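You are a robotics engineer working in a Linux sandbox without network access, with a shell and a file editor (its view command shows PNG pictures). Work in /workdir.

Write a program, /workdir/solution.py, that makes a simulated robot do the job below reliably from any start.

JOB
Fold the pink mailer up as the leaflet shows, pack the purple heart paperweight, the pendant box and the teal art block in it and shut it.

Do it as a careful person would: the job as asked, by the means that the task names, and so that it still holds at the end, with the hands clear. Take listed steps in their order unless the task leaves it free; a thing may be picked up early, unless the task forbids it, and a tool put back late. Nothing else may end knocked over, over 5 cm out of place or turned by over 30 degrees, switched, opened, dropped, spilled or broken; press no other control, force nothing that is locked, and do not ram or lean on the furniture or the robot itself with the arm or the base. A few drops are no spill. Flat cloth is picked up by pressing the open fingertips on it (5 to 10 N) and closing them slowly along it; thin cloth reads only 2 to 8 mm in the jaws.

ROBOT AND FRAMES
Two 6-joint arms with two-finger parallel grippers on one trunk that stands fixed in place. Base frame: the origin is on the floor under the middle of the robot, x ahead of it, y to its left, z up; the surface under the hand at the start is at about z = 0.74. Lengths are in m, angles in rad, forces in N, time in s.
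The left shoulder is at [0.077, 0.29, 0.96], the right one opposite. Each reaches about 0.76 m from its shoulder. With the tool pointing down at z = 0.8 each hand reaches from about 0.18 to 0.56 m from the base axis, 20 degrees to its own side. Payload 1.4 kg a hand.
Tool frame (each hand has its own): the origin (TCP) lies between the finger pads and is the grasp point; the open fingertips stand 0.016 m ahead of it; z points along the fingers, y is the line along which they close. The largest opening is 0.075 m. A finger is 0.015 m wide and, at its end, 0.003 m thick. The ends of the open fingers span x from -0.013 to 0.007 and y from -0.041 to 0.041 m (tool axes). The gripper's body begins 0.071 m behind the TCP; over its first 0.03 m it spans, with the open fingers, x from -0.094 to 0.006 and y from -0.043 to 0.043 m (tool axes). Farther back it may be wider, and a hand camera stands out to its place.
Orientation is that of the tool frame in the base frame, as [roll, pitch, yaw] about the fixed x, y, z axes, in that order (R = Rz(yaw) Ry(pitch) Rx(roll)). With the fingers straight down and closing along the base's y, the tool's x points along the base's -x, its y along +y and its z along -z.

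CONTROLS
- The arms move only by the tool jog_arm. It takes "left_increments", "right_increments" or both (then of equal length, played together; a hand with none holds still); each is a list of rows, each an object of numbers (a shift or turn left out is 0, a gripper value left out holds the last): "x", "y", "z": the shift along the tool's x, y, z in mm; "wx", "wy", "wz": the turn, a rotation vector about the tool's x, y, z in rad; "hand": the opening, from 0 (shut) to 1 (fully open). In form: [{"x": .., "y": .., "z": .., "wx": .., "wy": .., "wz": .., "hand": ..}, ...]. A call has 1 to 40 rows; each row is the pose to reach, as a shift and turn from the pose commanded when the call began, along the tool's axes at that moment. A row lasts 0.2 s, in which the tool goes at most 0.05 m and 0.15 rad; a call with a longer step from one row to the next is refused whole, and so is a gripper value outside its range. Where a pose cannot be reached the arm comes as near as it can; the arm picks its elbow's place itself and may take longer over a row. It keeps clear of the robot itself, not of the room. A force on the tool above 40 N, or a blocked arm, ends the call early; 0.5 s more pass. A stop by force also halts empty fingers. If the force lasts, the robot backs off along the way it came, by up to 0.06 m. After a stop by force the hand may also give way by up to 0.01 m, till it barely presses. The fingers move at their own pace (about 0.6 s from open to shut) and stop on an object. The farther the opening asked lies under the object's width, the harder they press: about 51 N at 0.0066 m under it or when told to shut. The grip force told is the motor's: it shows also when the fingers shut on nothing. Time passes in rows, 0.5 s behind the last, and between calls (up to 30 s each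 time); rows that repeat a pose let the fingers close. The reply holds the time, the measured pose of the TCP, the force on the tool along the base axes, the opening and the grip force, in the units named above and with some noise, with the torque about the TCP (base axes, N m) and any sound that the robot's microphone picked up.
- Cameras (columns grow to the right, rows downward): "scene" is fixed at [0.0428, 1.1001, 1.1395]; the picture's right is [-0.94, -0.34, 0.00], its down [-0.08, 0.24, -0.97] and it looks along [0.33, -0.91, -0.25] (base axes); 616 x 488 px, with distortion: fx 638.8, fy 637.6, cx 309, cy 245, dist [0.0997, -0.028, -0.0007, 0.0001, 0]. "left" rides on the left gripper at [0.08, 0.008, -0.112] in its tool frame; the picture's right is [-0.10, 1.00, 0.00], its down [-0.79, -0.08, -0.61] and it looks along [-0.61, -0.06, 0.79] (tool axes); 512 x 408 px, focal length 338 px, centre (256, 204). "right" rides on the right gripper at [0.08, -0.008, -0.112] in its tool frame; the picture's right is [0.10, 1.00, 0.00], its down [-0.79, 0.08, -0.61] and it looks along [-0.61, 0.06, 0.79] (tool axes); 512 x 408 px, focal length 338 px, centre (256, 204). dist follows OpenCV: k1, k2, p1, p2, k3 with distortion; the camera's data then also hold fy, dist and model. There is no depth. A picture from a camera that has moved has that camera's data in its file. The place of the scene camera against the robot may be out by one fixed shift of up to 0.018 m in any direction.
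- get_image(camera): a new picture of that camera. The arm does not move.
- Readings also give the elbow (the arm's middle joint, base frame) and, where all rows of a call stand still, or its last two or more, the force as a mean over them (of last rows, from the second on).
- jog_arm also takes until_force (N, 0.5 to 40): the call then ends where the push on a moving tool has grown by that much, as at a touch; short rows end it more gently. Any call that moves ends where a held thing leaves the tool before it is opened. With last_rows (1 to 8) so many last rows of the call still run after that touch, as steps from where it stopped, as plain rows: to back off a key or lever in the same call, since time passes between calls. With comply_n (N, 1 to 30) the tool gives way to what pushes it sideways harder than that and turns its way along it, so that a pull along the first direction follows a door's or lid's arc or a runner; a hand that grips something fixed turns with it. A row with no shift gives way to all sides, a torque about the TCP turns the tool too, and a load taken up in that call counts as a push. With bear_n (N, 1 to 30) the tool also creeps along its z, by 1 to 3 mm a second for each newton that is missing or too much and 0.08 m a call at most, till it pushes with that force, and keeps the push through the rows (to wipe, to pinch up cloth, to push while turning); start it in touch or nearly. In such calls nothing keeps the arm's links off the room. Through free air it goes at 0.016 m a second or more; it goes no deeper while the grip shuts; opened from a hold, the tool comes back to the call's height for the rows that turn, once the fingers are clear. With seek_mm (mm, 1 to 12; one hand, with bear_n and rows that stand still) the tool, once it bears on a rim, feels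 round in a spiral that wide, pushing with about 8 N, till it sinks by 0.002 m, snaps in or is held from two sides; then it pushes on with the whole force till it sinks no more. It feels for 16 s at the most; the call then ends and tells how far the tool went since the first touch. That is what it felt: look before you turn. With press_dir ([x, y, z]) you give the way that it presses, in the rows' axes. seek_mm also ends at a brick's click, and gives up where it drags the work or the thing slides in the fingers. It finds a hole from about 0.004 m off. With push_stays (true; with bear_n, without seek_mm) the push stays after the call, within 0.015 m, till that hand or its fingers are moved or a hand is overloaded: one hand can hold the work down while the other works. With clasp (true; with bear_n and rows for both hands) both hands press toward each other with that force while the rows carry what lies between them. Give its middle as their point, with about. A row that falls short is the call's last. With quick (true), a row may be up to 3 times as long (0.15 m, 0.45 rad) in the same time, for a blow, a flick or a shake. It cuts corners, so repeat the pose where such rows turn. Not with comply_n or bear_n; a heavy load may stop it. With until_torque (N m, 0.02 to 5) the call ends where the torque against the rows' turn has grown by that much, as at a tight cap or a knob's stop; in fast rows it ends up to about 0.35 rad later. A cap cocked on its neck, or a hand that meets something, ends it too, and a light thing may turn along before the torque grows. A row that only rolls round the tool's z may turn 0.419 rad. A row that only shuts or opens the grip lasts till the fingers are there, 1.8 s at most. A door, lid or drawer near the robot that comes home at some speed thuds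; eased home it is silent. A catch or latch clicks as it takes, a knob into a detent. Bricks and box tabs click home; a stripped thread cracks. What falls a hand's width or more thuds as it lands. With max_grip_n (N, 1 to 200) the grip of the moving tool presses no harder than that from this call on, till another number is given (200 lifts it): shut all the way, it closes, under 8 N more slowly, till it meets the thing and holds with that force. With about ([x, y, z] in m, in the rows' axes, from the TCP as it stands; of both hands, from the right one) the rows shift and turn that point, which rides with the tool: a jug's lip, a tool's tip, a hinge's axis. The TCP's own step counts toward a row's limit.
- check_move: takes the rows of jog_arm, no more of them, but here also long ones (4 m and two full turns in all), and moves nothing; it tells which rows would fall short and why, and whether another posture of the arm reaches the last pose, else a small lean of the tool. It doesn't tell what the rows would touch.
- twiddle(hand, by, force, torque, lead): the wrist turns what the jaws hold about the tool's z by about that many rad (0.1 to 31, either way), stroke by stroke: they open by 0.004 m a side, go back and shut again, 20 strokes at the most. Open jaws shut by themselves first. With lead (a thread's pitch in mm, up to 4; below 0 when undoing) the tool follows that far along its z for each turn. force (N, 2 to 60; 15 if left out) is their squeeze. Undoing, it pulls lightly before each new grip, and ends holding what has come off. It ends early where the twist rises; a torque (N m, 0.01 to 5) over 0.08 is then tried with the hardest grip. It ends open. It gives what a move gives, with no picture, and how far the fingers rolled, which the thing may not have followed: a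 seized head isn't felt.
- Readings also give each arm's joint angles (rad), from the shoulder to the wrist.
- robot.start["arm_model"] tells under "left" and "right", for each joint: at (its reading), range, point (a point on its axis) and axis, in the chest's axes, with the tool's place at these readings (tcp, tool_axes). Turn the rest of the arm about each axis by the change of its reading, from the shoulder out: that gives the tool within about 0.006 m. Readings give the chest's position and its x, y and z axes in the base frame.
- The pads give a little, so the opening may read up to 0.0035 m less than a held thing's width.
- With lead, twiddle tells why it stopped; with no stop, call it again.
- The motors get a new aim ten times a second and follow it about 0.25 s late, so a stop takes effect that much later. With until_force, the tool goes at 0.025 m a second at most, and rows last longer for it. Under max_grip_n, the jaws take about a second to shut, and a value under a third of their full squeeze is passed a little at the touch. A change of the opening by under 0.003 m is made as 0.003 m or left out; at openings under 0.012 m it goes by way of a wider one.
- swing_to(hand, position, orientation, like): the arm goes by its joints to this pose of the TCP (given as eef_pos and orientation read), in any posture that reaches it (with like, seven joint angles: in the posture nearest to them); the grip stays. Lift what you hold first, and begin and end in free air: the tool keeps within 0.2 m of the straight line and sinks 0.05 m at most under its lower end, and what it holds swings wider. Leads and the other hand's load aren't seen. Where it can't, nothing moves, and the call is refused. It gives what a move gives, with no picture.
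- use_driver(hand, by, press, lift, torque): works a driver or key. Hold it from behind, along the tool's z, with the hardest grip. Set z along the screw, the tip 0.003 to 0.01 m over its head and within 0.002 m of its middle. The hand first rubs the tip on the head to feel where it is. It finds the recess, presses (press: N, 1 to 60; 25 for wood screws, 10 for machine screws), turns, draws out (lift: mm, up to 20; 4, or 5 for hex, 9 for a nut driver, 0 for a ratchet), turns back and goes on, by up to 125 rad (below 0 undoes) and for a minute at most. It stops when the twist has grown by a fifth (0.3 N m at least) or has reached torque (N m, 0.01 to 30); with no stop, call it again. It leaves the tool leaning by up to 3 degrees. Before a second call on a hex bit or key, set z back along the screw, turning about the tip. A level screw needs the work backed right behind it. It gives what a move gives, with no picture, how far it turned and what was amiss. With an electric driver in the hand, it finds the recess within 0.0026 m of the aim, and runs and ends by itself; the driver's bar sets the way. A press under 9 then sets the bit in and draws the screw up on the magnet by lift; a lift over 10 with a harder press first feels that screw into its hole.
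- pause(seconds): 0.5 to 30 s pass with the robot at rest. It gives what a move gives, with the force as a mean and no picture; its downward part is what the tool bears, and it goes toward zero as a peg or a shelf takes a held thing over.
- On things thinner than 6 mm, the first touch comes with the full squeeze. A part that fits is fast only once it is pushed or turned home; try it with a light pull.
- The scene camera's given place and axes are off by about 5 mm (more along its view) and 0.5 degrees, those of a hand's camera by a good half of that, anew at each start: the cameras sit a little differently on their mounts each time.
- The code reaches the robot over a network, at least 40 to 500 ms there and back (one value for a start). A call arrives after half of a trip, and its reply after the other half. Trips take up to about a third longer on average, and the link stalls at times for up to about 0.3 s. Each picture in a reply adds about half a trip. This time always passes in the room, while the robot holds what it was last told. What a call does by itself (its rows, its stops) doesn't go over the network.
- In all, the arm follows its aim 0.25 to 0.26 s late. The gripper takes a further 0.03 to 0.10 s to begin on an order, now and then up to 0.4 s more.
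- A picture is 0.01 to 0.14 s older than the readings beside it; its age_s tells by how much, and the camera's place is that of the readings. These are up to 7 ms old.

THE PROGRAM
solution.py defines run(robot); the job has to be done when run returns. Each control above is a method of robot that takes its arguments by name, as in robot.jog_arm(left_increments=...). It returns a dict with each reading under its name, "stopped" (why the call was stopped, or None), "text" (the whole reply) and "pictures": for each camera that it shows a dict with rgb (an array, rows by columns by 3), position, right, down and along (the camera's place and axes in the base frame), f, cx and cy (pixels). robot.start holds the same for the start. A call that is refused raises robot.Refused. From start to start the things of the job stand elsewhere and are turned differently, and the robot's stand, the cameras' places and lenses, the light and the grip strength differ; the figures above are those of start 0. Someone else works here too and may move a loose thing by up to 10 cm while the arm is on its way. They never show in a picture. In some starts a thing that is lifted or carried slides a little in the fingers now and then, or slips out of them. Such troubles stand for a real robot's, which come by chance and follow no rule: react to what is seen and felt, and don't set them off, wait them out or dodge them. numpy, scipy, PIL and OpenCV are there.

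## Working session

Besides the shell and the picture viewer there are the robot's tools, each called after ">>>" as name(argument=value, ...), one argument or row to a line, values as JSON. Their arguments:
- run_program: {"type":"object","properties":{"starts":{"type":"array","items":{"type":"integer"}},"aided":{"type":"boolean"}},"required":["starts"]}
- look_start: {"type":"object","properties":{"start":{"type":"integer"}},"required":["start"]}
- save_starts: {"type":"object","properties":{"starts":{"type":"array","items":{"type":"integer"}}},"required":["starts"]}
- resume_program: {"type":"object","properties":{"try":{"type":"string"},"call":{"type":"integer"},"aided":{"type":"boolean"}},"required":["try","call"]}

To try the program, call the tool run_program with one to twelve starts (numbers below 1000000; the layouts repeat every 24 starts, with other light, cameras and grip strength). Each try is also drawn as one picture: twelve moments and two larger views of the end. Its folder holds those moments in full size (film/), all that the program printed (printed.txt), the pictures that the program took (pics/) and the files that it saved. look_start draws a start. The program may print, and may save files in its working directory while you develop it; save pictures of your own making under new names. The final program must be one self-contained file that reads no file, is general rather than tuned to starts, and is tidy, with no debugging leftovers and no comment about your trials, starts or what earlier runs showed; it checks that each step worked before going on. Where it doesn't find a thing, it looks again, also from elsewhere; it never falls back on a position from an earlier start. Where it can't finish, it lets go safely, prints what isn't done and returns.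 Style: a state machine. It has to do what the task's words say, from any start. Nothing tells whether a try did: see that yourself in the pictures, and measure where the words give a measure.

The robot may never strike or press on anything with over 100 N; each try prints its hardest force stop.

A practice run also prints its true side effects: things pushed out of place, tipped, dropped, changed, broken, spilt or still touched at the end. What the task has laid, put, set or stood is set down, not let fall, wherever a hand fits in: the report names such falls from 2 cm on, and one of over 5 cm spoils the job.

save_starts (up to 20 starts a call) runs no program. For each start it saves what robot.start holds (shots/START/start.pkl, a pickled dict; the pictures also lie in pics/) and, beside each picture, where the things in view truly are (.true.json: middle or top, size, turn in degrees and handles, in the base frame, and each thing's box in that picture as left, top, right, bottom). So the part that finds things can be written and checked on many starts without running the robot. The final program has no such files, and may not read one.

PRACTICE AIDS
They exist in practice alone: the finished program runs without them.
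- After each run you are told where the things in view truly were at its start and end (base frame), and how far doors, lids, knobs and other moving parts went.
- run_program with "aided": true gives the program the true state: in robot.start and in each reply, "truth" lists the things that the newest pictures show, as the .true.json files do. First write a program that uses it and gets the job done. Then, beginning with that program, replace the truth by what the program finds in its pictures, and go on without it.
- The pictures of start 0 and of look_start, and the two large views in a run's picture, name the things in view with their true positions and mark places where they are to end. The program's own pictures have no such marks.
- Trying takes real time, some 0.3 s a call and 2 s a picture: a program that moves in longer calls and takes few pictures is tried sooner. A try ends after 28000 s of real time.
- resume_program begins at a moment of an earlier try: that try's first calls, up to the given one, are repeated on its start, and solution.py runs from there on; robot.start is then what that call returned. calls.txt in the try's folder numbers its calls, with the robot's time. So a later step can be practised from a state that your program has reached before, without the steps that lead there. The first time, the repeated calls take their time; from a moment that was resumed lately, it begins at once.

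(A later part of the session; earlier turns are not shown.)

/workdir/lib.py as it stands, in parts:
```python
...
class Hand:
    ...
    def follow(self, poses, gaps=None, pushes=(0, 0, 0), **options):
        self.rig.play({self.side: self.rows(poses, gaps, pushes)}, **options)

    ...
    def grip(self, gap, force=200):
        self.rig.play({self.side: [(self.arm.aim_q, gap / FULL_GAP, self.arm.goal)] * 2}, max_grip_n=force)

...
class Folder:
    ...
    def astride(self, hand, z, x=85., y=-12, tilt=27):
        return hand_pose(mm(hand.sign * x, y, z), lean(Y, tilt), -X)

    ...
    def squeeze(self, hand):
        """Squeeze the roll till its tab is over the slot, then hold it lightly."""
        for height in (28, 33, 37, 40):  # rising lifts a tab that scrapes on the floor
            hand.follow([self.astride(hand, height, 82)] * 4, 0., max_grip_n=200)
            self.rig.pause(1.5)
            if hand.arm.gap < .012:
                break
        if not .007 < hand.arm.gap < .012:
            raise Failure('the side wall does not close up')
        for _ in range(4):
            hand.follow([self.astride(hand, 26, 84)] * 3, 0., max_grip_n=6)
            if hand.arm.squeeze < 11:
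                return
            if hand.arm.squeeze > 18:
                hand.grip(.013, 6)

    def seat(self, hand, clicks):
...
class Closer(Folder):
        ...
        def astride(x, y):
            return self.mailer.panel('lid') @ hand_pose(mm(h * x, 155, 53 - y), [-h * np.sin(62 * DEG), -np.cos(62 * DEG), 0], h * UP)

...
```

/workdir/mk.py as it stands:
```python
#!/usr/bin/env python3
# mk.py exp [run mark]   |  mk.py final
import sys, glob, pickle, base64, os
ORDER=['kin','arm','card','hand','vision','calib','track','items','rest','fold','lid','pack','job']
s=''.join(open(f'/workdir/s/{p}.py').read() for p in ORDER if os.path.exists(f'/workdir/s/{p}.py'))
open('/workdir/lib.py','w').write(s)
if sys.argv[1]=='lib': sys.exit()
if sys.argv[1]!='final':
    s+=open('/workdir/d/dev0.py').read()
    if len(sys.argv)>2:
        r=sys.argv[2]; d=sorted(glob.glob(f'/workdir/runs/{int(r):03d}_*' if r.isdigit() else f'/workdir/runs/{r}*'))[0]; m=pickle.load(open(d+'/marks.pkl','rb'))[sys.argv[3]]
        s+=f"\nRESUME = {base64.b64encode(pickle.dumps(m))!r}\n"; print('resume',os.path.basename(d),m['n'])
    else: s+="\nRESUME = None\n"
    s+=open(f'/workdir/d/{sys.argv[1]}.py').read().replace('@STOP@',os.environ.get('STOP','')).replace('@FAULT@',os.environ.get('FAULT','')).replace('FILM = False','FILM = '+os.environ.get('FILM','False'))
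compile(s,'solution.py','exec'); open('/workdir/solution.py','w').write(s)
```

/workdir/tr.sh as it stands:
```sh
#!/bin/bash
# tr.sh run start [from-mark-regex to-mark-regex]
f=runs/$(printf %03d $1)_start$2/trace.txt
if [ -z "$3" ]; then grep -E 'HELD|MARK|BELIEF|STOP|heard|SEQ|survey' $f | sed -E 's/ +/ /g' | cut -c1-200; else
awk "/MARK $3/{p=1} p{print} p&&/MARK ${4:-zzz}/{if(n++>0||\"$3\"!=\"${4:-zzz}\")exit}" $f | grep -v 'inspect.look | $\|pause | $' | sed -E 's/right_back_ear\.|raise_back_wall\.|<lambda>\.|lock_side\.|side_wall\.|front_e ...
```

```bash
cd /workdir; W=200 ./tr.sh 86 127 roll_left_side1 | head -64
```

```text
MARK roll_left_side1 313
 314 644 pinch | |r [ 85 -34 76] d[ 0 0 -1] g34.9/0 F2
 315 645 pinch | |r [86 10 36] d[1 0 0] g34.9/0 F1
 316 647 pinch.grip | M=425,7,-90,t0 |r [86 11 37] d[1 1 1] g8.7/46 F2
 317 651 roll | M=426,8,-90,t0 |l [-223 -13 17] d[-1 -1 2] g0.0/37 F1
 318 653 roll | M=425,7,-90,t6 |r [90 12 37] d[0 2 1] g8.7/45 F6
 319 654 roll | M=425,7,-90,t7 |l [-196 -13 15] d[ 1 -1 1] g0.0/37 F2
 320 656 roll | oL=8 tL=5 iL=4 M=425,8,-90,t1 |r [83 12 38] d[-2 2 2] g8.7/45 F9
 321 659 roll | oL=82 tL=7 iL=6 |l [-93 -14 108] d[-2 -2 -2] g0.0/37 F2
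 322 663 roll | feL=90 oL=90 tL=89 iR=100 iL=73 beL=93 M=425,7,-91,t0 |l [-81 -8 26] d[3 4 9] g19.8/17 F21
 323 665 seat.squeeze | tL=69 iL=111 beL=90 M=425,6,-90,t0 |l [-83 -9 29] d[-1 3 1] g8.6/34 F1
 325 669 seat.squeeze | |l [-83 -9 28] d[1 3 2] g8.6/34 F3
 326 670 seat.squeeze.grip | iL=105 |l [-82 -9 28] d[2 3 2] g12.8/1 F1
 327 672 seat.squeeze | tL=71 |l [-83 -9 28] d[1 3 2] g11.7/3 F1
 328 674 seat | iL=106 |l [-82 -8 12] d[2 4 3] g11.8/3 F6
 329 675 seat.free | |l [-83 -8 12] d[-1 0 0] g11.6/3 F2
 330 677 seat.free.grip | |l [-82 -8 12] d[0 0 0] g31.6/0 F1
 331 678 seat.free | |l [-82 -41 73] d[0 0 0] g31.6/0 F2
 332 683 borne_on | |l [-75 -16 84] d[ 1 -1 2] g19.6/0 F1
 333 685 borne_on | |l [-76 -15 64] d[0 0 2] g19.6/0 F3
 334 686 borne_on.bear | |l [-73 -18 64] d[ 3 -3 2] g19.5/0 F18
 335 688 borne_on.bear | |l [-73 -18 64] d[ 3 -3 2] g19.4/0 F19
 337 692 borne_on | |l [-125 -35 130] d[ 1 0 -2] g19.6/0 F1
 338 695 rest | |l [-157 -79 216] d[0 1 1] g74.9/0 F1
 339 696 free | M=426,7,-90,t0 |r [86 12 38] d[1 0 0] g8.7/46 F1
 340 698 free.grip | |r [85 12 38] d[0 0 0] g28.7/0 F0
 341 699 free | |r [ 83 -40 84] d[-2 0 -1] g28.7/0 F2
 342 703 inspect.rest | oL=51 tL=49 iL=63 |r [173 -74 214] d[ 0 0 -1] g75.0/0 F1
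 343 704 inspect.rest | |l [-156 -79 216] d[0 1 1] g74.9/0 F1
 # BELIEF [420. -1. -91.] topR=82 innerR=98 front earL=94 outerL=52 topL=50 innerL=63 tip=0 [[290, 240, -156], [568, 220, -98], [304, -311, 35]] cpu 4
MARK roll_left_side2 345
 346 712 pinch | |r [ 85 -35 77] d[ 0 -1 0] g35.0/0 F1
 347 714 pinch | |r [87 8 38] d[ 2 -2 2] g35.0/0 F2
 348 716 pinch.grip | M=426,8,-90,t0 |r [86 9 38] d[ 1 -1 2] g8.7/44 F1
 349 720 reroll | tL=52 iL=66 |l [-123 -12 43] d[0 0 1] g74.9/0 F2
 350 722 reroll | oL=78 tL=49 iL=63 M=426,7,-90,t0 |l [-63 -11 51] d[-4 1 -1] g75.0/0 F2
 351 726 reroll | oL=90 tL=75 iL=94 M=426,6,-90,t0 |l [-81 -9 26] d[0 3 4] g16.3/4 F7
 352 728 seat.squeeze | tL=69 iL=111 M=427,4,-90,t0 |l [-82 -8 27] d[ 0 4 -1] g9.0/14 F2
 354 732 seat.squeeze | M=427,5,-90,t0 |l [-84 -9 27] d[0 3 1] g9.1/8 F2
 355 734 seat | tL=85 tR=80 iL=96 heard: click |l [-83 -7 12] d[1 5 3] g9.5/5 F7
 356 735 seat.free | |l [-84 -8 12] d[-1 0 0] g9.4/4 F2
 357 736 seat.free.grip | |l [-84 -8 12] d[-1 0 0] g29.4/0 F1
 358 738 seat.free | |l [-82 -41 75] d[ 1 -1 1] g29.4/0 F2
 359 741 rest | |l [-156 -81 215] d[0 0 0] g74.9/0 F2
 360 742 free | |r [87 9 39] d[0 0 0] g8.7/44 F1
 361 744 free.grip | M=427,6,-90,t0 |r [87 10 39] d[0 0 0] g28.7/0 F1
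 362 745 free | |r [ 83 -42 85] d[-4 0 -1] g28.7/0 F2
 363 749 inspect.rest | |r [175 -74 214] d[ 1 1 -1] g75.0/0 F3
 364 750 inspect.rest | |l [-156 -81 216] d[0 0 1] g74.9/0 F1
 # BELIEF [421. -1. -91.] topR=82 innerR=98 front earL=94 topL=87 innerL=78 tip=0 [[290, 240, -156], [567, 221, 82], [304, -311, 35]] cpu 4
MARK pack_heart1 366
MARK end 366
SEQ move_teal roll_left_side roll_left_side
```

```bash
cd /workdir; for f in runs/08[345]_start* runs/07[89]_start* runs/08[012]_start*; do if grep -q 'squeeze.grip' $f/trace.txt; then echo "${f#runs/} "; grep -B2 -A3 'squeeze.grip' $f/trace.txt | grep -E 'squeeze|seat ' | sed -E 's/^ *[0-9]+ +[0-9]+ //; s/lock_side\.|side_wall\.|seat\.//g; s/M=[-0-9,t]+//; s/(feL|beL|beR|feR|oL)=[0-9]+ //g; s/\|[lr] \[[^]]*\]//; s/d\[[^]]*\]//; s/ +/ /g; s/STOP.*/STOP/; s/squeeze/sq/; s/\|//g' | tr '\n' ';' | cut -c1-260; echo; fi; done
```

```text
083_start16 
sq.pause  ;sq  g8.7/31 F2;sq.grip  iL=106 g12.7/0 F2;sq  iL=110 g8.8/26 F1;sq.grip  iL=104 g12.9/1 F0;sq  iL=111 g9.2/7 F0;seat  tL=84 iL=96 heard: click g9.3/8 F9;

084_start101 
sq.pause  ;sq  g8.6/28 F3;sq.grip  iL=105 g13.0/2 F1;sq  iL=110 g9.2/7 F1;seat  iL=95 tL=85 heard: click g9.5/8 F11;

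084_start102 
sq.pause  ;sq  g8.6/44 F3;sq.grip  iL=107 tL=70 g13.8/0 F1;sq  iL=111 g9.0/10 F1;seat  iL=96 tL=84 heard: click g9.3/6 F9;

085_start128 
sq.pause  ;sq  g9.0/23 F3;sq.grip  iR=105 g12.9/1 F2;sq  iR=111 g9.4/8 F2;seat  F=88 tR=84 iR=96 heard: click g9.4/8 F11;sq.pause  tL=68 iL=112 ;sq  g8.6/36 F3;sq.grip  tL=70 iL=106 g12.5/0 F1;sq  iL=109 g8.6/30 F1;sq.grip  g12.9/0 F0;sq  g8.6/28 F1;sq.grip  i

085_start129 
sq.pause  ;sq  g8.6/33 F3;sq.grip  iL=104 g12.7/1 F1;sq  iL=111 g9.1/9 F2;seat  tL=82 iL=98 heard: click STOP;

080_start5 
_fsq.pause  ;_fsq  g8.8/32 F3;_fsq.grip  iL=105 g12.9/0 F2;_fsq  iL=111 g8.8/35 F1;_fsq.grip  iL=105 g13.6/0 F2;_fsq  iL=111 g9.1/8 F1;

082_start15 
sq.pause  ;sq  g8.6/36 F1;sq.grip  iR=105 g12.9/1 F2;sq  tR=70 iR=110 g8.6/27 F2;sq.grip  iR=104 g12.9/1 F2;sq  iR=110 g9.0/27 F1;sq.grip  iR=104 g12.9/0 F2;sq  iR=110 g9.0/10 F1;seat  tR=84 iR=96 heard: click g9.4/5 F8;sq.pause  ;sq  g8.6/27 F3;sq.grip  iL=10
```

```bash
cd /workdir; cat > tmp/e1.py <<'E'
from tmp.ed import *
sub('fold','''        for _ in range(4):
            hand.follow([self.astride(hand, 26, 84)] * 3, 0., max_grip_n=6)
            if hand.arm.squeeze < 11:
                return
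            if hand.arm.squeeze > 18:
                hand.grip(.013, 6)
''','''        for again in range(5):
            if again and not 11 <= hand.arm.squeeze <= 18:  # the fingers stick, too tight or too loose
                hand.grip(.0135, 6)
            hand.follow([self.astride(hand, 26, 84)] * 3, 0., max_grip_n=6)
            if hand.arm.squeeze < 11 and hand.arm.gap < .0105:
                return
''')
E
./py tmp/e1.py; ./py mk.py lib; ./py mk.py j1
```

```text
(no output)
```

>>> run_program(
  starts=[23,127,214,203,220,229,232,233],
  aided=true,
)

```text
start 23: the program ran to its end; ended at 1424 s after 716 calls; force stops 0; side effects: none; picture: runs/087_start23/film.png
truly, at the start (base frame, m): pink mailer middle [0.396, -0.119, 0.741], turned -106.0 degrees; purple heart paperweight middle [0.417, 0.199, 0.748], turned -88.0 degrees; pink mailer inside top [0.399, -0.121, 0.743], turned -106.0 degrees; pendant box middle [0.552, 0.044, 0.748], turned -87.0 degrees; teal art block middle [0.433, -0.371, 0.748], turned -26.0 degrees; pink mailer right outer wall middle [0.363, -0.232, 0.741], turned to -0.0 degrees (shut 90.0, open 0.0); pink mailer right front ear middle [0.29, -0.2, 0.741], turned to -0.0 degrees (shut 90.0, open 0.0); pink mailer right wall top middle [0.354, -0.263, 0.741], turned to -0.0 degrees (shut 90.0, open 0.0); pink mailer front wall middle [0.319, -0.097, 0.741], turned to 0.0 degrees (shut 90.0, open 0.0); pink mailer right inner wall middle [0.345, -0.293, 0.741], turned to -0.0 degrees (shut 90.0, open 0.0); pink mailer right back ear middle [0.441, -0.245, 0.741], turned to 0.0 degrees (shut 90.0, open 0.0); pink mailer back wall middle [0.473, -0.142, 0.741], turned to -0.0 degrees (shut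 90.0, open 0.0); pink mailer left front ear middle [0.35, 0.006, 0.741], turned to -0.0 degrees (shut 90.0, open 0.0); pink mailer right lid wing middle [0.522, -0.258, 0.741], turned to 0.0 degrees (shut 90.0, open 0.0); pink mailer left outer wall middle [0.428, -0.007, 0.741], turned to -0.0 degrees (shut 90.0, open 0.0); pink mailer left wall top middle [0.438, 0.024, 0.741], turned to -0.0 degrees (shut 90.0, open 0.0)
truly, at the end (base frame, m): pink mailer left wall top middle [0.42, 0.073, 0.799], turned to 93.1 degrees (shut 90.0, open 0.0); pink mailer right wall top middle [0.423, -0.098, 0.799], turned to 94.8 degrees (shut 90.0, open 0.0); pink mailer left outer wall middle [0.42, 0.076, 0.771], turned to 89.5 degrees (shut 90.0, open 0.0); pink mailer left lid wing middle [0.422, 0.062, 0.776], turned to 97.3 degrees (shut 90.0, open 0.0); pink mailer left inner wall middle [0.421, 0.069, 0.771], turned to 86.2 degrees (shut 90.0, open 0.0); pink mailer right outer wall middle [0.423, -0.101, 0.771], turned to 89.5 degrees (shut 90.0, open 0.0); pink mailer right lid wing middle [0.424, -0.086, 0.776], turned to 99.1 degrees (shut 90.0, open 0.0); pink mailer right inner wall middle [0.423, -0.094, 0.771], turned to 84.5 degrees (shut 90.0, open 0.0); pink mailer lid middle [0.422, -0.013, 0.797], turned to 91.5 degrees (shut 90.0, open 0.0); pink mailer front wall middle [0.37, -0.013, 0.77], turned to 89.2 degrees (shut 90.0, open 0.0); pink mailer tuck flap middle [0.373, -0.013, 0.769], turned to 88.1 degrees (shut 90.0, open 0.0); pink mailer back wall middle [0.472, -0.012, 0.771], turned to 91.2 degrees (shut 90.0, open 0.0); gold paste cup middle [0.41, 0.39, 0.768], turned -40.0 degrees; small riser cup middle [0.493, 0.39, 0.76], turned -20.0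 degrees; red paste cup middle [0.576, 0.39, 0.768], turned -90.0 degrees; small riser cup middle [0.41, 0.475, 0.76], turned -90.0 degrees
truly, parts that move: pink mailer right outer wall turns from 90 (shut) to 0 (open) degrees: -0 at the start, -0 to 90.4 on the way, 89.5 at the end; pink mailer right front ear turns from 90 (shut) to 0 (open) degrees: -0 at the start, -5.1 to 159.1 on the way, 89.4 at the end; pink mailer right wall top turns from 90 (shut) to 0 (open) degrees: -0 at the start, -0 to 95.2 on the way, 94.8 at the end; pink mailer front wall turns from 90 (shut) to 0 (open) degrees: 0 at the start, 0 to 137.2 on the way, 89.2 at the end; pink mailer right inner wall turns from 90 (shut) to 0 (open) degrees: -0 at the start, -0 to 111.4 on the way, 84.5 at the end; pink mailer right back ear turns from 90 (shut) to 0 (open) degrees: 0 at the start, -0.1 to 147.2 on the way, 89.4 at the end; pink mailer back wall turns from 90 (shut) to 0 (open) degrees: -0 at the start, -0 to 91.3 on the way, 91.2 at the end; pink mailer left front ear turns from 90 (shut) to 0 (open) degrees: -0 at the start, -5.1 to 159.2 on the way, 89.4 at the end
Trying to pack the pendant box: the pendant box is not where it was
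Trying to pack the pendant box: the pendant box is not where it was
Trying to pack the pendant box: the pendant box is not where it was
STOP 676 shut stopped in row 27 (left hand): the held thing left the tool; the commanded pose is now the
Trying to tuck the lid in: the lid jams
STOP 697 borne_on stopped in row 6 (left hand): the held thing left the tool; the commanded pose is now the 
The mailer is folded, packed and shut.

start 127: the program ran to its end; ended at 1099 s after 537 calls; force stops 0; side effects: none; picture: runs/087_start127/film.png
truly, at the start (base frame, m): pink mailer middle [0.345, -0.086, 0.741], turned -71.0 degrees; purple heart paperweight middle [0.322, 0.239, 0.748], turned 148.0 degrees; pink mailer inside top [0.349, -0.085, 0.743], turned -71.0 degrees; pendant box middle [0.508, 0.232, 0.748], turned -10.0 degrees; teal art block middle [0.313, -0.304, 0.748], turned -143.0 degrees; pink mailer left inner wall middle [0.286, 0.086, 0.741], turned to -0.0 degrees (shut 90.0, open 0.0); pink mailer left wall top middle [0.296, 0.056, 0.741], turned to -0.0 degrees (shut 90.0, open 0.0); pink mailer left outer wall middle [0.307, 0.025, 0.741], turned to -0.0 degrees (shut 90.0, open 0.0); pink mailer left back ear middle [0.385, 0.041, 0.741], turned to 0.0 degrees (shut 90.0, open 0.0); pink mailer left front ear middle [0.235, -0.01, 0.741], turned to -0.0 degrees (shut 90.0, open 0.0); pink mailer left lid wing middle [0.464, 0.059, 0.741], turned to 0.0 degrees (shut 90.0, open 0.0); pink mailer front wall middle [0.269, -0.112, 0.741], turned to 0.0 degrees (shut 90.0, open 0.0); pink mailer back wall middle [0.421, -0.06, 0.741], turned to -0.0 degrees (shut 90.0, open 0.0); pink mailer right front ear middle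 [0.305, -0.213, 0.741], turned to -0.0 degrees (shut 90.0, open 0.0); pink mailer lid middle [0.496, -0.034, 0.741], turned to -0.0 degrees (shut 90.0, open 0.0); pink mailer right outer wall middle [0.383, -0.197, 0.741], turned to -0.0 degrees (shut 90.0, open 0.0)
truly, at the end (base frame, m): pink mailer left wall top middle [0.423, 0.087, 0.799], turned to 94.2 degrees (shut 90.0, open 0.0); pink mailer right wall top middle [0.423, -0.084, 0.799], turned to 94.8 degrees (shut 90.0, open 0.0); pink mailer left outer wall middle [0.423, 0.09, 0.771], turned to 89.5 degrees (shut 90.0, open 0.0); pink mailer left lid wing middle [0.424, 0.075, 0.776], turned to 98.9 degrees (shut 90.0, open 0.0); pink mailer right outer wall middle [0.423, -0.087, 0.771], turned to 89.5 degrees (shut 90.0, open 0.0); pink mailer left inner wall middle [0.423, 0.083, 0.771], turned to 85.1 degrees (shut 90.0, open 0.0); pink mailer right lid wing middle [0.424, -0.073, 0.776], turned to 97.8 degrees (shut 90.0, open 0.0); pink mailer right inner wall middle [0.423, -0.08, 0.771], turned to 84.4 degrees (shut 90.0, open 0.0); pink mailer lid middle [0.423, 0.001, 0.797], turned to 91.4 degrees (shut 90.0, open 0.0); pink mailer front wall middle [0.371, 0.001, 0.77], turned to 89.2 degrees (shut 90.0, open 0.0); pink mailer tuck flap middle [0.374, 0.001, 0.769], turned to 88.1 degrees (shut 90.0, open 0.0); pink mailer back wall middle [0.474, 0.001, 0.771], turned to 91.2 degrees (shut 90.0, open 0.0); gold paste cup middle [0.31, 0.44, 0.768], turned -40.0 degrees; small riser cup middle [0.393, 0.44, 0.76], turned -20.0 degrees; red paste cup middle [0.476, 0.44, 0.768], turned -90.0 degrees; alcohol dropper middle [0.559, 0.44, 0.789], turned -90.0 degrees
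truly, parts that move: pink mailer left inner wall turns from 90 (shut) to 0 (open) degrees: -0 at the start, -0 to 110.9 on the way, 85.1 at the end; pink mailer left wall top turns from 90 (shut) to 0 (open) degrees: -0 at the start, -0.1 to 95.2 on the way, 94.2 at the end; pink mailer left outer wall turns from 90 (shut) to 0 (open) degrees: -0 at the start, -0 to 90.3 on the way, 89.5 at the end; pink mailer left back ear turns from 90 (shut) to 0 (open) degrees: 0 at the start, -0.1 to 166.5 on the way, 89.5 at the end; pink mailer left front ear turns from 90 (shut) to 0 (open) degrees: -0 at the start, -10.3 to 158.1 on the way, 89.4 at the end; pink mailer left lid wing turns from 90 (shut) to 0 (open) degrees: 0 at the start, -0.3 to 172 on the way, 98.9 at the end; pink mailer front wall turns from 90 (shut) to 0 (open) degrees: 0 at the start, 0 to 139.8 on the way, 89.2 at the end; pink mailer back wall turns from 90 (shut) to 0 (open) degrees: -0 at the start, -0 to 91.3 on the way, 91.2 at the end
STOP 82 set_aside.carry._dsd.set_down stopped in row 3 (left hand): the force on the tool changed by as much as was asked; the c
STOP 299 pack.carry stopped in row 13 (left hand): the held thing left the tool; the commanded pose is now the
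Trying to pack the purple heart paperweight: stopped in row 13 (left hand): the held thing left the tool; the commanded pose is now the measured one
The mailer is folded, packed and shut.

start 214: the program ran to its end; ended at 1051 s after 571 calls; force stops 1, the hardest at 40 N; side effects: none; picture: runs/087_start214/film.png
truly, at the start (base frame, m): pink mailer middle [0.411, 0.013, 0.741], turned -71.0 degrees; purple heart paperweight middle [0.484, 0.335, 0.748], turned -84.0 degrees; pink mailer inside top [0.415, 0.014, 0.743], turned -71.0 degrees; pendant box middle [0.469, 0.238, 0.748], turned -150.0 degrees; teal art block middle [0.458, -0.329, 0.748], turned -156.0 degrees; gold paste cup middle [0.41, 0.49, 0.768], turned -40.0 degrees; small riser cup middle [0.41, 0.575, 0.76], turned -90.0 degrees; silver paste cup middle [0.493, 0.575, 0.768], turned 10.0 degrees; small riser cup middle [0.493, 0.49, 0.76], turned -20.0 degrees; pink mailer front wall middle [0.335, -0.013, 0.741], turned to 0.0 degrees (shut 90.0, open 0.0); pink mailer right front ear middle [0.371, -0.114, 0.741], turned to -0.0 degrees (shut 90.0, open 0.0); pink mailer left front ear middle [0.301, 0.089, 0.741], turned to -0.0 degrees (shut 90.0, open 0.0); pink mailer right outer wall middle [0.45, -0.098, 0.741], turned to -0.0 degrees (shut 90.0, open 0.0); pink mailer right wall top middle [0.46, -0.128, 0.741], turned to -0.0 degrees (shut 90.0, open 0.0); red paste cup middle [0.576, 0.49, 0.768], turned -90.0 degrees; small riser cup middle [0.576, 0.575, 0.76], turned 50.0 degrees
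truly, at the end (base frame, m): pink mailer left wall top middle [0.42, 0.078, 0.799], turned to 94.0 degrees (shut 90.0, open 0.0); pink mailer right wall top middle [0.421, -0.093, 0.799], turned to 94.8 degrees (shut 90.0, open 0.0); pink mailer left outer wall middle [0.42, 0.081, 0.771], turned to 89.5 degrees (shut 90.0, open 0.0); pink mailer left lid wing middle [0.421, 0.067, 0.776], turned to 97.2 degrees (shut 90.0, open 0.0); pink mailer left inner wall middle [0.42, 0.074, 0.771], turned to 85.3 degrees (shut 90.0, open 0.0); pink mailer right outer wall middle [0.422, -0.096, 0.771], turned to 89.5 degrees (shut 90.0, open 0.0); pink mailer right lid wing middle [0.423, -0.082, 0.776], turned to 97.4 degrees (shut 90.0, open 0.0); pink mailer right inner wall middle [0.421, -0.089, 0.771], turned to 84.4 degrees (shut 90.0, open 0.0); pink mailer lid middle [0.421, -0.008, 0.797], turned to 91.5 degrees (shut 90.0, open 0.0); pink mailer front wall middle [0.369, -0.008, 0.77], turned to 89.3 degrees (shut 90.0, open 0.0); pink mailer tuck flap middle [0.372, -0.008, 0.769], turned to 88.0 degrees (shut 90.0, open 0.0); pink mailer back wall middle [0.472, -0.007, 0.771], turned to 91.2 degrees (shut 90.0, open 0.0)
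truly, parts that move: pink mailer front wall turns from 90 (shut) to 0 (open) degrees: 0 at the start, 0 to 140.2 on the way, 89.3 at the end; pink mailer right front ear turns from 90 (shut) to 0 (open) degrees: -0 at the start, -11.3 to 158.6 on the way, 89.4 at the end; pink mailer left front ear turns from 90 (shut) to 0 (open) degrees: -0 at the start, -11.3 to 158.3 on the way, 89.4 at the end; pink mailer right outer wall turns from 90 (shut) to 0 (open) degrees: -0 at the start, -0.1 to 90.4 on the way, 89.5 at the end; pink mailer right wall top turns from 90 (shut) to 0 (open) degrees: -0 at the start, -0 to 95.1 on the way, 94.8 at the end; pink mailer left inner wall turns from 90 (shut) to 0 (open) degrees: -0 at the start, -0 to 111 on the way, 85.3 at the end; pink mailer left wall top turns from 90 (shut) to 0 (open) degrees: -0 at the start, -0 to 95.1 on the way, 94 at the end; pink mailer right inner wall turns from 90 (shut) to 0 (open) degrees: -0 at the start, -0 to 110.9 on the way, 84.4 at the end
STOP 83 set_aside.carry stopped in row 9 (left hand): the held thing left the tool; the commanded pose is now the 
Trying to move the pendant box out of the way: stopped in row 9 (left hand): the held thing left the tool; the commanded pose is now the measured one
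STOP 274 lock_side.side_wall.roll stopped in row 19 (right hand): the held thing left the tool; the commanded pose is now th
STOP 348 carry._dpick.pick.grip stopped in row 1 (left hand): the force on the tool passed its limit at 40 N (the readings
Trying to pack the pendant box: stopped in row 1 (left hand): the force on the tool passed its limit at 40 N (the readings are from after the stop); the commanded pose is now the measured one
STOP 412 pack.carry stopped in row 9 (right hand): the held thing left the tool; the commanded pose is now the
Trying to pack the teal art block: stopped in row 9 (right hand): the held thing left the tool; the commanded pose is now the measured one
The mailer is folded, packed and shut.

start 203: the program ran to its end; ended at 1442 s after 870 calls; force stops 0; side effects: none; picture: runs/087_start203/film.png
truly, at the start (base frame, m): pink mailer middle [0.415, 0.026, 0.741], turned -115.0 degrees; purple heart paperweight middle [0.614, 0.151, 0.748], turned 90.0 degrees; pink mailer inside top [0.418, 0.024, 0.743], turned -115.0 degrees; pendant box middle [0.395, 0.258, 0.748], turned -3.0 degrees; teal art block middle [0.414, -0.31, 0.748], turned -152.0 degrees; pink mailer right front ear middle [0.298, -0.038, 0.741], turned to -0.0 degrees (shut 90.0, open 0.0); pink mailer left front ear middle [0.388, 0.157, 0.741], turned to -0.0 degrees (shut 90.0, open 0.0); pink mailer front wall middle [0.342, 0.06, 0.741], turned to 0.0 degrees (shut 90.0, open 0.0); pink mailer right wall top middle [0.351, -0.11, 0.741], turned to -0.0 degrees (shut 90.0, open 0.0); pink mailer right inner wall middle [0.338, -0.139, 0.741], turned to -0.0 degrees (shut 90.0, open 0.0); pink mailer right outer wall middle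 [0.365, -0.081, 0.741], turned to -0.0 degrees (shut 90.0, open 0.0); pink mailer left outer wall middle [0.464, 0.132, 0.741], turned to -0.0 degrees (shut 90.0, open 0.0); pink mailer left wall top middle [0.478, 0.162, 0.741], turned to -0.0 degrees (shut 90.0, open 0.0); pink mailer right back ear middle [0.441, -0.105, 0.741], turned to 0.0 degrees (shut 90.0, open 0.0); pink mailer left inner wall middle [0.491, 0.19, 0.741], turned to -0.0 degrees (shut 90.0, open 0.0); pink mailer back wall middle [0.488, -0.008, 0.741], turned to -0.0 degrees (shut 90.0, open 0.0)
truly, at the end (base frame, m): pink mailer middle [0.647, 0.022, 0.793], turned -108.0 degrees; purple heart paperweight middle [0.358, 0.096, 0.748], turned 99.0 degrees; pink mailer inside top [0.649, 0.021, 0.789], turned -108.0 degrees; pendant box middle [0.595, 0.266, 0.748], turned -3.0 degrees; teal art block middle [0.41, -0.363, 0.748], turned 169.0 degrees; mailer leaflet middle [0.647, -0.448, 0.873], turned -116.0 degrees
truly, parts that move: pink mailer right front ear turns from 90 (shut) to 0 (open) degrees: -0 at the start, -7.2 to 157.6 on the way, 89.4 at the end; pink mailer left front ear turns from 90 (shut) to 0 (open) degrees: -0 at the start, -7.2 to 158.5 on the way, 89.4 at the end; pink mailer front wall turns from 90 (shut) to 0 (open) degrees: 0 at the start, 0 to 138.3 on the way, 89.7 at the end; pink mailer right wall top turns from 90 (shut) to 0 (open) degrees: -0 at the start, -0 to 95.1 on the way, 93 at the end; pink mailer right inner wall turns from 90 (shut) to 0 (open) degrees: -0 at the start, -0 to 104.8 on the way, 86.3 at the end; pink mailer right outer wall turns from 90 (shut) to 0 (open) degrees: -0 at the start, -0 to 90.3 on the way, 89.5 at the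 end; pink mailer left outer wall turns from 90 (shut) to 0 (open) degrees: -0 at the start, -0.1 to 90.2 on the way, 89.5 at the end; pink mailer left wall top turns from 90 (shut) to 0 (open) degrees: -0 at the start, -0 to 88.8 on the way, 83.4 at the end
and): the held thing left the tool; the commanded pose is now the measured one
Trying to slide the mailer to the work place: the right hand did not get hold of the card
Trying to slide the mailer to the work place: the left hand did not get hold of the card
Trying to slide the mailer to the work place: the left hand did not get hold of the card
Trying to slide the mailer to the work place: the left hand did not get hold of the card
Trying to slide the mailer to the work place: the left hand did not get hold of the card
Trying to slide the mailer to the work place: the left hand did not get hold of the card
Trying to slide the mailer to the work place: the left hand did not get hold of the card
Trying to slide the mailer to the work place: the left hand did not get hold of the card
Trying to slide the mailer to the work place: the left hand did not get hold of the card
Trying to slide the mailer to the work place: the left hand did not get hold of the card
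Trying to pack the purple heart paperweight: the left hand cannot reach [0.554 0.023 0.843]
Trying to find the things to pack: the left hand cannot reach [0.713 0.096 0.951]
Trying to pack the purple heart paperweight: left hand out of reach, approached as far as the arm can: row 3 (row 3: the arm would meet the robot's body; short by 0.008 m and 0.0 rad)
Trying to pack the purple heart paperweight: the left hand cannot reach [0.607 0.052 0.843]
Trying to pack the purple heart paperweight: the left hand cannot reach [0.607 0.052 0.843]
Trying to pack the purple heart paperweight: the left hand cannot reach [0.609 0.052 0.843]
Trying to pack the purple heart paperweight: the left hand cannot reach [0.529 0.001 0.843]
Trying to pack the purple heart paperweight: the left hand cannot reach [0.464 0.029 0.843]
Trying to pack the purple heart paperweight: left hand out of reach, approached as far as the arm can: row 4 (row 4: the arm would meet the robot's body; short by 0.025 m and 0.0 rad)
Trying to pack the purple heart paperweight: left hand out of reach, approached as far as the arm can: row 3 (row 3: the arm would meet the robot's body; short by 0.021 m and 0.0 rad)
Trying to pack the purple heart paperweight: the left hand cannot reach [ 0.519 -0.002  0.843]
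Stopped: could not pack the purple heart paperweight. Not done: pack the purple heart paperweight; pack the pendant box; pack the teal art block; fold the right wing in; fold the left wing in; fold the tuck flap; tuck the lid in; press the lid home

start 220: the program ran to its end; ended at 876 s after 445 calls; force stops 0; side effects: none; picture: runs/087_start220/film.png
truly, at the start (base frame, m): pink mailer middle [0.383, -0.062, 0.741], turned -97.0 degrees; purple heart paperweight middle [0.485, 0.204, 0.748], turned 97.0 degrees; pink mailer inside top [0.387, -0.062, 0.743], turned -97.0 degrees; pendant box middle [0.628, 0.203, 0.748], turned -27.0 degrees; teal art block middle [0.348, -0.322, 0.748], turned -87.0 degrees; pink mailer right wall top middle [0.364, -0.21, 0.741], turned to -0.0 degrees (shut 90.0, open 0.0); pink mailer right outer wall middle [0.368, -0.178, 0.741], turned to -0.0 degrees (shut 90.0, open 0.0); pink mailer right inner wall middle [0.36, -0.241, 0.741], turned to -0.0 degrees (shut 90.0, open 0.0); pink mailer right front ear middle [0.291, -0.158, 0.741], turned to -0.0 degrees (shut 90.0, open 0.0); gold paste cup middle [0.31, 0.49, 0.768], turned -40.0 degrees; pink mailer right back ear middle [0.448, -0.178, 0.741], turned to 0.0 degrees (shut 90.0, open 0.0); small riser cup middle [0.31, 0.575, 0.76], turned -90.0 degrees; pink mailer front wall middle [0.303, -0.051, 0.741], turned to 0.0 degrees (shut 90.0, open 0.0); small riser cup middle [0.393, 0.49, 0.76], turned -20.0 degrees; pink mailer back wall middle [0.463, -0.072, 0.741], turned to -0.0 degrees (shut 90.0, open 0.0); silver paste cup middle [0.393, 0.575, 0.768], turned 10.0 degrees
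truly, at the end (base frame, m): pink mailer middle [0.4, -0.012, 0.742], turned -94.0 degrees; purple heart paperweight middle [0.283, 0.18, 0.748], turned 81.0 degrees; pink mailer inside top [0.404, -0.013, 0.743], turned -94.0 degrees; pendant box middle [0.628, 0.203, 0.748], turned -27.0 degrees; teal art block middle [0.401, -0.37, 0.748], turned -12.0 degrees; gold paste cup middle [0.31, 0.49, 0.768], turned -40.0 degrees; small riser cup middle [0.393, 0.49, 0.76], turned -20.0 degrees; small riser cup middle [0.31, 0.575, 0.76], turned -90.0 degrees; pink mailer right wall top middle [0.392, -0.136, 0.79], turned to 43.2 degrees (shut 90.0, open 0.0); silver paste cup middle [0.393, 0.575, 0.768], turned 10.0 degrees; red paste cup middle [0.476, 0.49, 0.768], turned -90.0 degrees; pink mailer right inner wall middle [0.394, -0.109, 0.802], turned to 67.2 degrees (shut 90.0, open 0.0); pink mailer left inner wall middle [0.412, 0.169, 0.742], turned to -0.1 degrees (shut 90.0, open 0.0); pink mailer right outer wall middle [0.393, -0.119, 0.764], turned to 51.2 degrees (shut 90.0, open 0.0); pink mailer right front ear middle [0.361, -0.093, 0.773], turned to 95.1 degrees (shut 90.0, open 0.0); pink mailer left wall top middle [0.41, 0.137, 0.742], turned to 0.4 degrees (shut 90.0, open 0.0)
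truly, parts that move: pink mailer right wall top turns from 90 (shut) to 0 (open) degrees: -0 at the start, -0 to 81.9 on the way, 43.2 at the end; pink mailer right outer wall turns from 90 (shut) to 0 (open) degrees: -0 at the start, -0 to 90.1 on the way, 51.2 at the end; pink mailer right inner wall turns from 90 (shut) to 0 (open) degrees: -0 at the start, -0 to 113.5 on the way, 67.2 at the end; pink mailer right front ear turns from 90 (shut) to 0 (open) degrees: -0 at the start, -3.8 to 159.3 on the way, 95.1 at the end; pink mailer right back ear turns from 90 (shut) to 0 (open) degrees: 0 at the start, -0.1 to 149.2 on the way, 88.9 at the end; pink mailer front wall turns from 90 (shut) to 0 (open) degrees: 0 at the start, 0 to 136.5 on the way, 79.7 at the end; pink mailer back wall turns from 90 (shut) to 0 (open) degrees: -0 at the start, -0 to 90.7 on the way, 45.2 at the end; pink mailer right lid wing turns from 90 (shut) to 0 (open) degrees: 0 at the start, 0 to 0.2 on the way, 0.2 at the end
Trying to move the purple heart paperweight out of the way: the purple heart paperweight is not between the fingers
Stopped: could not roll the right side wall over. Not done: roll the right side wall over; roll the left side wall over; pack the purple heart paperweight; pack the pendant box; pack the teal art block; fold the right wing in; fold the left wing in; fold the tuck flap; tuck the lid in; press the lid home

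start 229: the program ran to its end; ended at 1082 s after 583 calls; force stops 1, the hardest at 46 N; side effects: none; picture: runs/087_start229/film.png
truly, at the start (base frame, m): pink mailer middle [0.361, -0.119, 0.741], turned -74.0 degrees; purple heart paperweight middle [0.356, 0.189, 0.748], turned 20.0 degrees; pink mailer inside top [0.365, -0.118, 0.743], turned -74.0 degrees; pendant box middle [0.706, 0.13, 0.748], turned -39.0 degrees; teal art block middle [0.351, -0.415, 0.748], turned -125.0 degrees; pink mailer front wall middle [0.284, -0.141, 0.741], turned to 0.0 degrees (shut 90.0, open 0.0); pink mailer left inner wall middle [0.31, 0.055, 0.741], turned to -0.0 degrees (shut 90.0, open 0.0); pink mailer left wall top middle [0.319, 0.025, 0.741], turned to -0.0 degrees (shut 90.0, open 0.0); pink mailer left outer wall middle [0.328, -0.006, 0.741], turned to -0.0 degrees (shut 90.0, open 0.0); pink mailer left front ear middle [0.255, -0.038, 0.741], turned to -0.0 degrees (shut 90.0, open 0.0); pink mailer right front ear middle [0.315, -0.244, 0.741], turned to -0.0 degrees (shut 90.0, open 0.0); pink mailer right outer wall middle [0.394, -0.232, 0.741], turned to -0.0 degrees (shut 90.0, open 0.0); pink mailer left back ear middle [0.407, 0.006, 0.741], turned to 0.0 degrees (shut 90.0, open 0.0); pink mailer right wall top middle [0.403, -0.263, 0.741], turned to -0.0 degrees (shut 90.0, open 0.0); pink mailer back wall middle [0.438, -0.097, 0.741], turned to -0.0 degrees (shut 90.0, open 0.0); pink mailer right back ear middle [0.467, -0.2, 0.741], turned to 0.0 degrees (shut 90.0, open 0.0)
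truly, at the end (base frame, m): pink mailer left wall top middle [0.402, 0.084, 0.799], turned to 93.8 degrees (shut 90.0, open 0.0); pink mailer right wall top middle [0.409, -0.086, 0.799], turned to 94.0 degrees (shut 90.0, open 0.0); pink mailer left outer wall middle [0.402, 0.087, 0.771], turned to 89.5 degrees (shut 90.0, open 0.0); pink mailer left lid wing middle [0.404, 0.073, 0.776], turned to 96.8 degrees (shut 90.0, open 0.0); pink mailer left inner wall middle [0.403, 0.08, 0.771], turned to 85.4 degrees (shut 90.0, open 0.0); pink mailer right outer wall middle [0.409, -0.09, 0.771], turned to 89.5 degrees (shut 90.0, open 0.0); pink mailer right lid wing middle [0.409, -0.076, 0.776], turned to 96.8 degrees (shut 90.0, open 0.0); pink mailer right inner wall middle [0.409, -0.083, 0.771], turned to 85.2 degrees (shut 90.0, open 0.0); pink mailer lid middle [0.406, -0.001, 0.797], turned to 91.4 degrees (shut 90.0, open 0.0); pink mailer front wall middle [0.354, -0.003, 0.77], turned to 89.2 degrees (shut 90.0, open 0.0); pink mailer tuck flap middle [0.357, -0.003, 0.769], turned to 88.2 degrees (shut 90.0, open 0.0); pink mailer back wall middle [0.456, 0.001, 0.771], turned to 91.2 degrees (shut 90.0, open 0.0); gold paste cup middle [0.36, 0.44, 0.768], turned -40.0 degrees; small riser cup middle [0.443, 0.44, 0.76], turned -20.0 degrees; red paste cup middle [0.526, 0.44, 0.768], turned -90.0 degrees; alcohol dropper middle [0.609, 0.44, 0.789], turned -90.0 degrees
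truly, parts that move: pink mailer front wall turns from 90 (shut) to 0 (open) degrees: 0 at the start, 0 to 138.8 on the way, 89.2 at the end; pink mailer left inner wall turns from 90 (shut) to 0 (open) degrees: -0 at the start, -0 to 110.9 on the way, 85.4 at the end; pink mailer left wall top turns from 90 (shut) to 0 (open) degrees: -0 at the start, -0 to 95 on the way, 93.8 at the end; pink mailer left outer wall turns from 90 (shut) to 0 (open) degrees: -0 at the start, -0.1 to 90.5 on the way, 89.5 at the end; pink mailer left front ear turns from 90 (shut) to 0 (open) degrees: -0 at the start, -8.2 to 159 on the way, 89.4 at the end; pink mailer right front ear turns from 90 (shut) to 0 (open) degrees: -0 at the start, -8.2 to 158.2 on the way, 89.4 at the end; pink mailer right outer wall turns from 90 (shut) to 0 (open) degrees: -0 at the start, -0 to 90.4 on the way, 89.5 at the end; pink mailer left back ear turns from 90 (shut) to 0 (open) degrees: 0 at the start, -0.1 to 167.4 on the way, 89.5 at the end
Trying to move the pendant box out of the way: the pendant box is not between the fingers
STOP 363 pack.carry stopped in row 5 (left hand): the held thing left the tool; the commanded pose is now the 
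Trying to pack the purple heart paperweight: stopped in row 5 (left hand): the held thing left the tool; the commanded pose is now the measured one
STOP 429 pack.carry._dpick.pick stopped in row 6 (right hand): the force on the tool passed its limit at 46 N (the reading
Trying to pack the teal art block: stopped in row 6 (right hand): the force on the tool passed its limit at 46 N (the readings are from after the stop); the commanded pose is now the measured one
The mailer is folded, packed and shut.

start 232: the program ran to its end; ended at 1078 s after 504 calls; force stops 0; side effects: none; picture: runs/087_start232/film.png
truly, at the start (base frame, m): pink mailer middle [0.476, -0.124, 0.741], turned -84.0 degrees; purple heart paperweight middle [0.306, 0.204, 0.748], turned 0.0 degrees; pink mailer inside top [0.48, -0.123, 0.743], turned -84.0 degrees; pendant box middle [0.616, 0.105, 0.748], turned -48.0 degrees; teal art block middle [0.392, -0.353, 0.748], turned 131.0 degrees; pink mailer left front ear middle [0.386, -0.025, 0.741], turned to -0.0 degrees (shut 90.0, open 0.0); pink mailer left inner wall middle [0.457, 0.057, 0.741], turned to -0.0 degrees (shut 90.0, open 0.0); pink mailer left wall top middle [0.461, 0.026, 0.741], turned to -0.0 degrees (shut 90.0, open 0.0); pink mailer left outer wall middle [0.464, -0.007, 0.741], turned to -0.0 degrees (shut 90.0, open 0.0); pink mailer front wall middle [0.396, -0.132, 0.741], turned to 0.0 degrees (shut 90.0, open 0.0); pink mailer right front ear middle [0.408, -0.239, 0.741], turned to -0.0 degrees (shut 90.0, open 0.0); pink mailer left back ear middle [0.544, -0.009, 0.741], turned to 0.0 degrees (shut 90.0, open 0.0); pink mailer right outer wall middle [0.488, -0.24, 0.741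], turned to -0.0 degrees (shut 90.0, open 0.0); pink mailer right wall top middle [0.491, -0.273, 0.741], turned to -0.0 degrees (shut 90.0, open 0.0); pink mailer right inner wall middle [0.495, -0.304, 0.741], turned to -0.0 degrees (shut 90.0, open 0.0); pink mailer back wall middle [0.556, -0.115, 0.741], turned to -0.0 degrees (shut 90.0, open 0.0)
truly, at the end (base frame, m): pink mailer middle [0.424, -0.009, 0.741], turned -90.0 degrees; pink mailer left wall top middle [0.424, 0.076, 0.799], turned to 93.9 degrees (shut 90.0, open 0.0); pink mailer right wall top middle [0.423, -0.094, 0.799], turned to 94.0 degrees (shut 90.0, open 0.0); pink mailer left outer wall middle [0.424, 0.079, 0.771], turned to 89.5 degrees (shut 90.0, open 0.0); pink mailer left lid wing middle [0.425, 0.065, 0.776], turned to 97.5 degrees (shut 90.0, open 0.0); pink mailer left inner wall middle [0.424, 0.072, 0.771], turned to 85.3 degrees (shut 90.0, open 0.0); pink mailer right outer wall middle [0.423, -0.098, 0.771], turned to 89.5 degrees (shut 90.0, open 0.0); pink mailer right lid wing middle [0.424, -0.083, 0.776], turned to 98.9 degrees (shut 90.0, open 0.0); pink mailer right inner wall middle [0.423, -0.091, 0.771], turned to 85.3 degrees (shut 90.0, open 0.0); pink mailer lid middle [0.424, -0.009, 0.797], turned to 91.5 degrees (shut 90.0, open 0.0); pink mailer front wall middle [0.372, -0.009, 0.77], turned to 89.3 degrees (shut 90.0, open 0.0); pink mailer tuck flap middle [0.375, -0.009, 0.769], turned to 88.0 degrees (shut 90.0, open 0.0); pink mailer back wall middle [0.475, -0.01, 0.771], turned to 91.2 degrees (shut 90.0, open 0.0); red paste cup middle [0.526, 0.44, 0.768], turned -90.0 degrees; alcohol dropper middle [0.609, 0.44, 0.789], turned -90.0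 degrees
truly, parts that move: pink mailer left front ear turns from 90 (shut) to 0 (open) degrees: -0 at the start, -10.8 to 157.1 on the way, 89.4 at the end; pink mailer left inner wall turns from 90 (shut) to 0 (open) degrees: -0 at the start, -0 to 111.1 on the way, 85.3 at the end; pink mailer left wall top turns from 90 (shut) to 0 (open) degrees: -0 at the start, -0 to 95.1 on the way, 93.9 at the end; pink mailer left outer wall turns from 90 (shut) to 0 (open) degrees: -0 at the start, -0.1 to 90 on the way, 89.5 at the end; pink mailer front wall turns from 90 (shut) to 0 (open) degrees: 0 at the start, 0 to 140 on the way, 89.3 at the end; pink mailer right front ear turns from 90 (shut) to 0 (open) degrees: -0 at the start, -10.8 to 158.4 on the way, 89.4 at the end; pink mailer left back ear turns from 90 (shut) to 0 (open) degrees: 0 at the start, 0 to 167.5 on the way, 89.5 at the end; pink mailer right outer wall turns from 90 (shut) to 0 (open) degrees: -0 at the start, -0 to 90.2 on the way, 89.5 at the end
The mailer is folded, packed and shut.

start 233: the program ran to its end; ended at 1400 s after 724 calls; force stops 0; side effects: none; picture: runs/087_start233/film.png
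truly, at the start (base frame, m): pink mailer middle [0.477, -0.018, 0.741], turned -67.0 degrees; purple heart paperweight middle [0.341, 0.23, 0.748], turned 125.0 degrees; pink mailer inside top [0.481, -0.016, 0.743], turned -67.0 degrees; pendant box middle [0.494, 0.246, 0.748], turned 69.0 degrees; teal art block middle [0.332, -0.241, 0.748], turned -54.0 degrees; pink mailer left inner wall middle [0.406, 0.148, 0.741], turned to -0.0 degrees (shut 90.0, open 0.0); pink mailer left wall top middle [0.418, 0.12, 0.741], turned to -0.0 degrees (shut 90.0, open 0.0); pink mailer front wall middle [0.404, -0.05, 0.741], turned to 0.0 degrees (shut 90.0, open 0.0); pink mailer left outer wall middle [0.431, 0.09, 0.741], turned to -0.0 degrees (shut 90.0, open 0.0); pink mailer left front ear middle [0.362, 0.049, 0.741], turned to -0.0 degrees (shut 90.0, open 0.0); pink mailer right front ear middle [0.447, -0.148, 0.741], turned to -0.0 degrees (shut 90.0, open 0.0); pink mailer left back ear middle [0.507, 0.112, 0.741], turned to 0.0 degrees (shut 90.0, open 0.0); pink mailer right outer wall middle [0.524, -0.126, 0.741], turned to -0.0 degrees (shut 90.0, open 0.0); pink mailer right wall top middle [0.537, -0.156, 0.741], turned to -0.0 degrees (shut 90.0, open 0.0); pink mailer left lid wing middle [0.585, 0.135, 0.741], turned to 0.0 degrees (shut 90.0, open 0.0); pink mailer right inner wall middle [0.549, -0.185, 0.741], turned to -0.0 degrees (shut 90.0, open 0.0)
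truly, at the end (base frame, m): pink mailer middle [0.407, -0.007, 0.741], turned -90.0 degrees; purple heart paperweight middle [0.413, 0.033, 0.751], turned 133.0 degrees; pink mailer inside top [0.411, -0.007, 0.743], turned -90.0 degrees; pendant box middle [0.574, 0.244, 0.748], turned 59.0 degrees; teal art block middle [0.405, -0.367, 0.748], turned -11.0 degrees; gold paste cup middle [0.36, 0.44, 0.768], turned -40.0 degrees; small riser cup middle [0.443, 0.44, 0.76], turned -20.0 degrees; pink mailer right lid wing middle [0.46, -0.105, 0.85], turned to 0.1 degrees (shut 90.0, open 0.0); red paste cup middle [0.526, 0.44, 0.768], turned -90.0 degrees; pink mailer right wall top middle [0.407, -0.092, 0.8], turned to 80.1 degrees (shut 90.0, open 0.0); pink mailer left lid wing middle [0.46, 0.091, 0.85], turned to -1.5 degrees (shut 90.0, open 0.0); mailer leaflet middle [0.554, -0.525, 0.873], turned -120.0 degrees; pink mailer right outer wall middle [0.407, -0.095, 0.771], turned to 89.6 degrees (shut 90.0, open 0.0); pink mailer left wall top middle [0.406, 0.078, 0.8], turned to 83.6 degrees (shut 90.0, open 0.0); pink mailer right inner wall middle [0.407, -0.088, 0.772], turned to 99.1 degrees (shut 90.0, open 0.0); pink mailer left outer wall middle [0.406, 0.082, 0.771], turned to 89.5 degrees (shut 90.0, open 0.0)
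truly, parts that move: pink mailer left inner wall turns from 90 (shut) to 0 (open) degrees: -0 at the start, -0 to 110.8 on the way, 95.7 at the end; pink mailer left wall top turns from 90 (shut) to 0 (open) degrees: -0 at the start, -0 to 91.7 on the way, 83.6 at the end; pink mailer front wall turns from 90 (shut) to 0 (open) degrees: 0 at the start, 0 to 139.5 on the way, 90.1 at the end; pink mailer left outer wall turns from 90 (shut) to 0 (open) degrees: -0 at the start, -0.1 to 90 on the way, 89.5 at the end; pink mailer left front ear turns from 90 (shut) to 0 (open) degrees: -0 at the start, -9.8 to 158.3 on the way, 89.4 at the end; pink mailer right front ear turns from 90 (shut) to 0 (open) degrees: -0 at the start, -9.8 to 158.8 on the way, 89.5 at the end; pink mailer left back ear turns from 90 (shut) to 0 (open) degrees: 0 at the start, -0.1 to 166.4 on the way, 89.4 at the end; pink mailer right outer wall turns from 90 (shut) to 0 (open) degrees: -0 at the start, -0.1 to 90.3 on the way, 89.6 at the end
STOP 288 lock_side.side_wall.roll stopped in row 19 (right hand): the held thing left the tool; the commanded pose is now th
Trying to pack the pendant box: the pendant box is not where it was
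Trying to pack the pendant box: the pendant box is not where it was
Trying to pack the pendant box: the pendant box is not where it was
Trying to pack the pendant box: the pendant box is not where it was
Trying to pack the pendant box: the pendant box is not where it was
Trying to pack the pendant box: the pendant box is not where it was
Trying to pack the pendant box: the pendant box is not where it was
Trying to pack the pendant box: the pendant box is not where it was
Trying to pack the pendant box: the pendant box is not where it was
Stopped: could not pack the pendant box. Not done: pack the pendant box; pack the teal art block; fold the right wing in; fold the left wing in; fold the tuck flap; tuck the lid in; press the lid home
```

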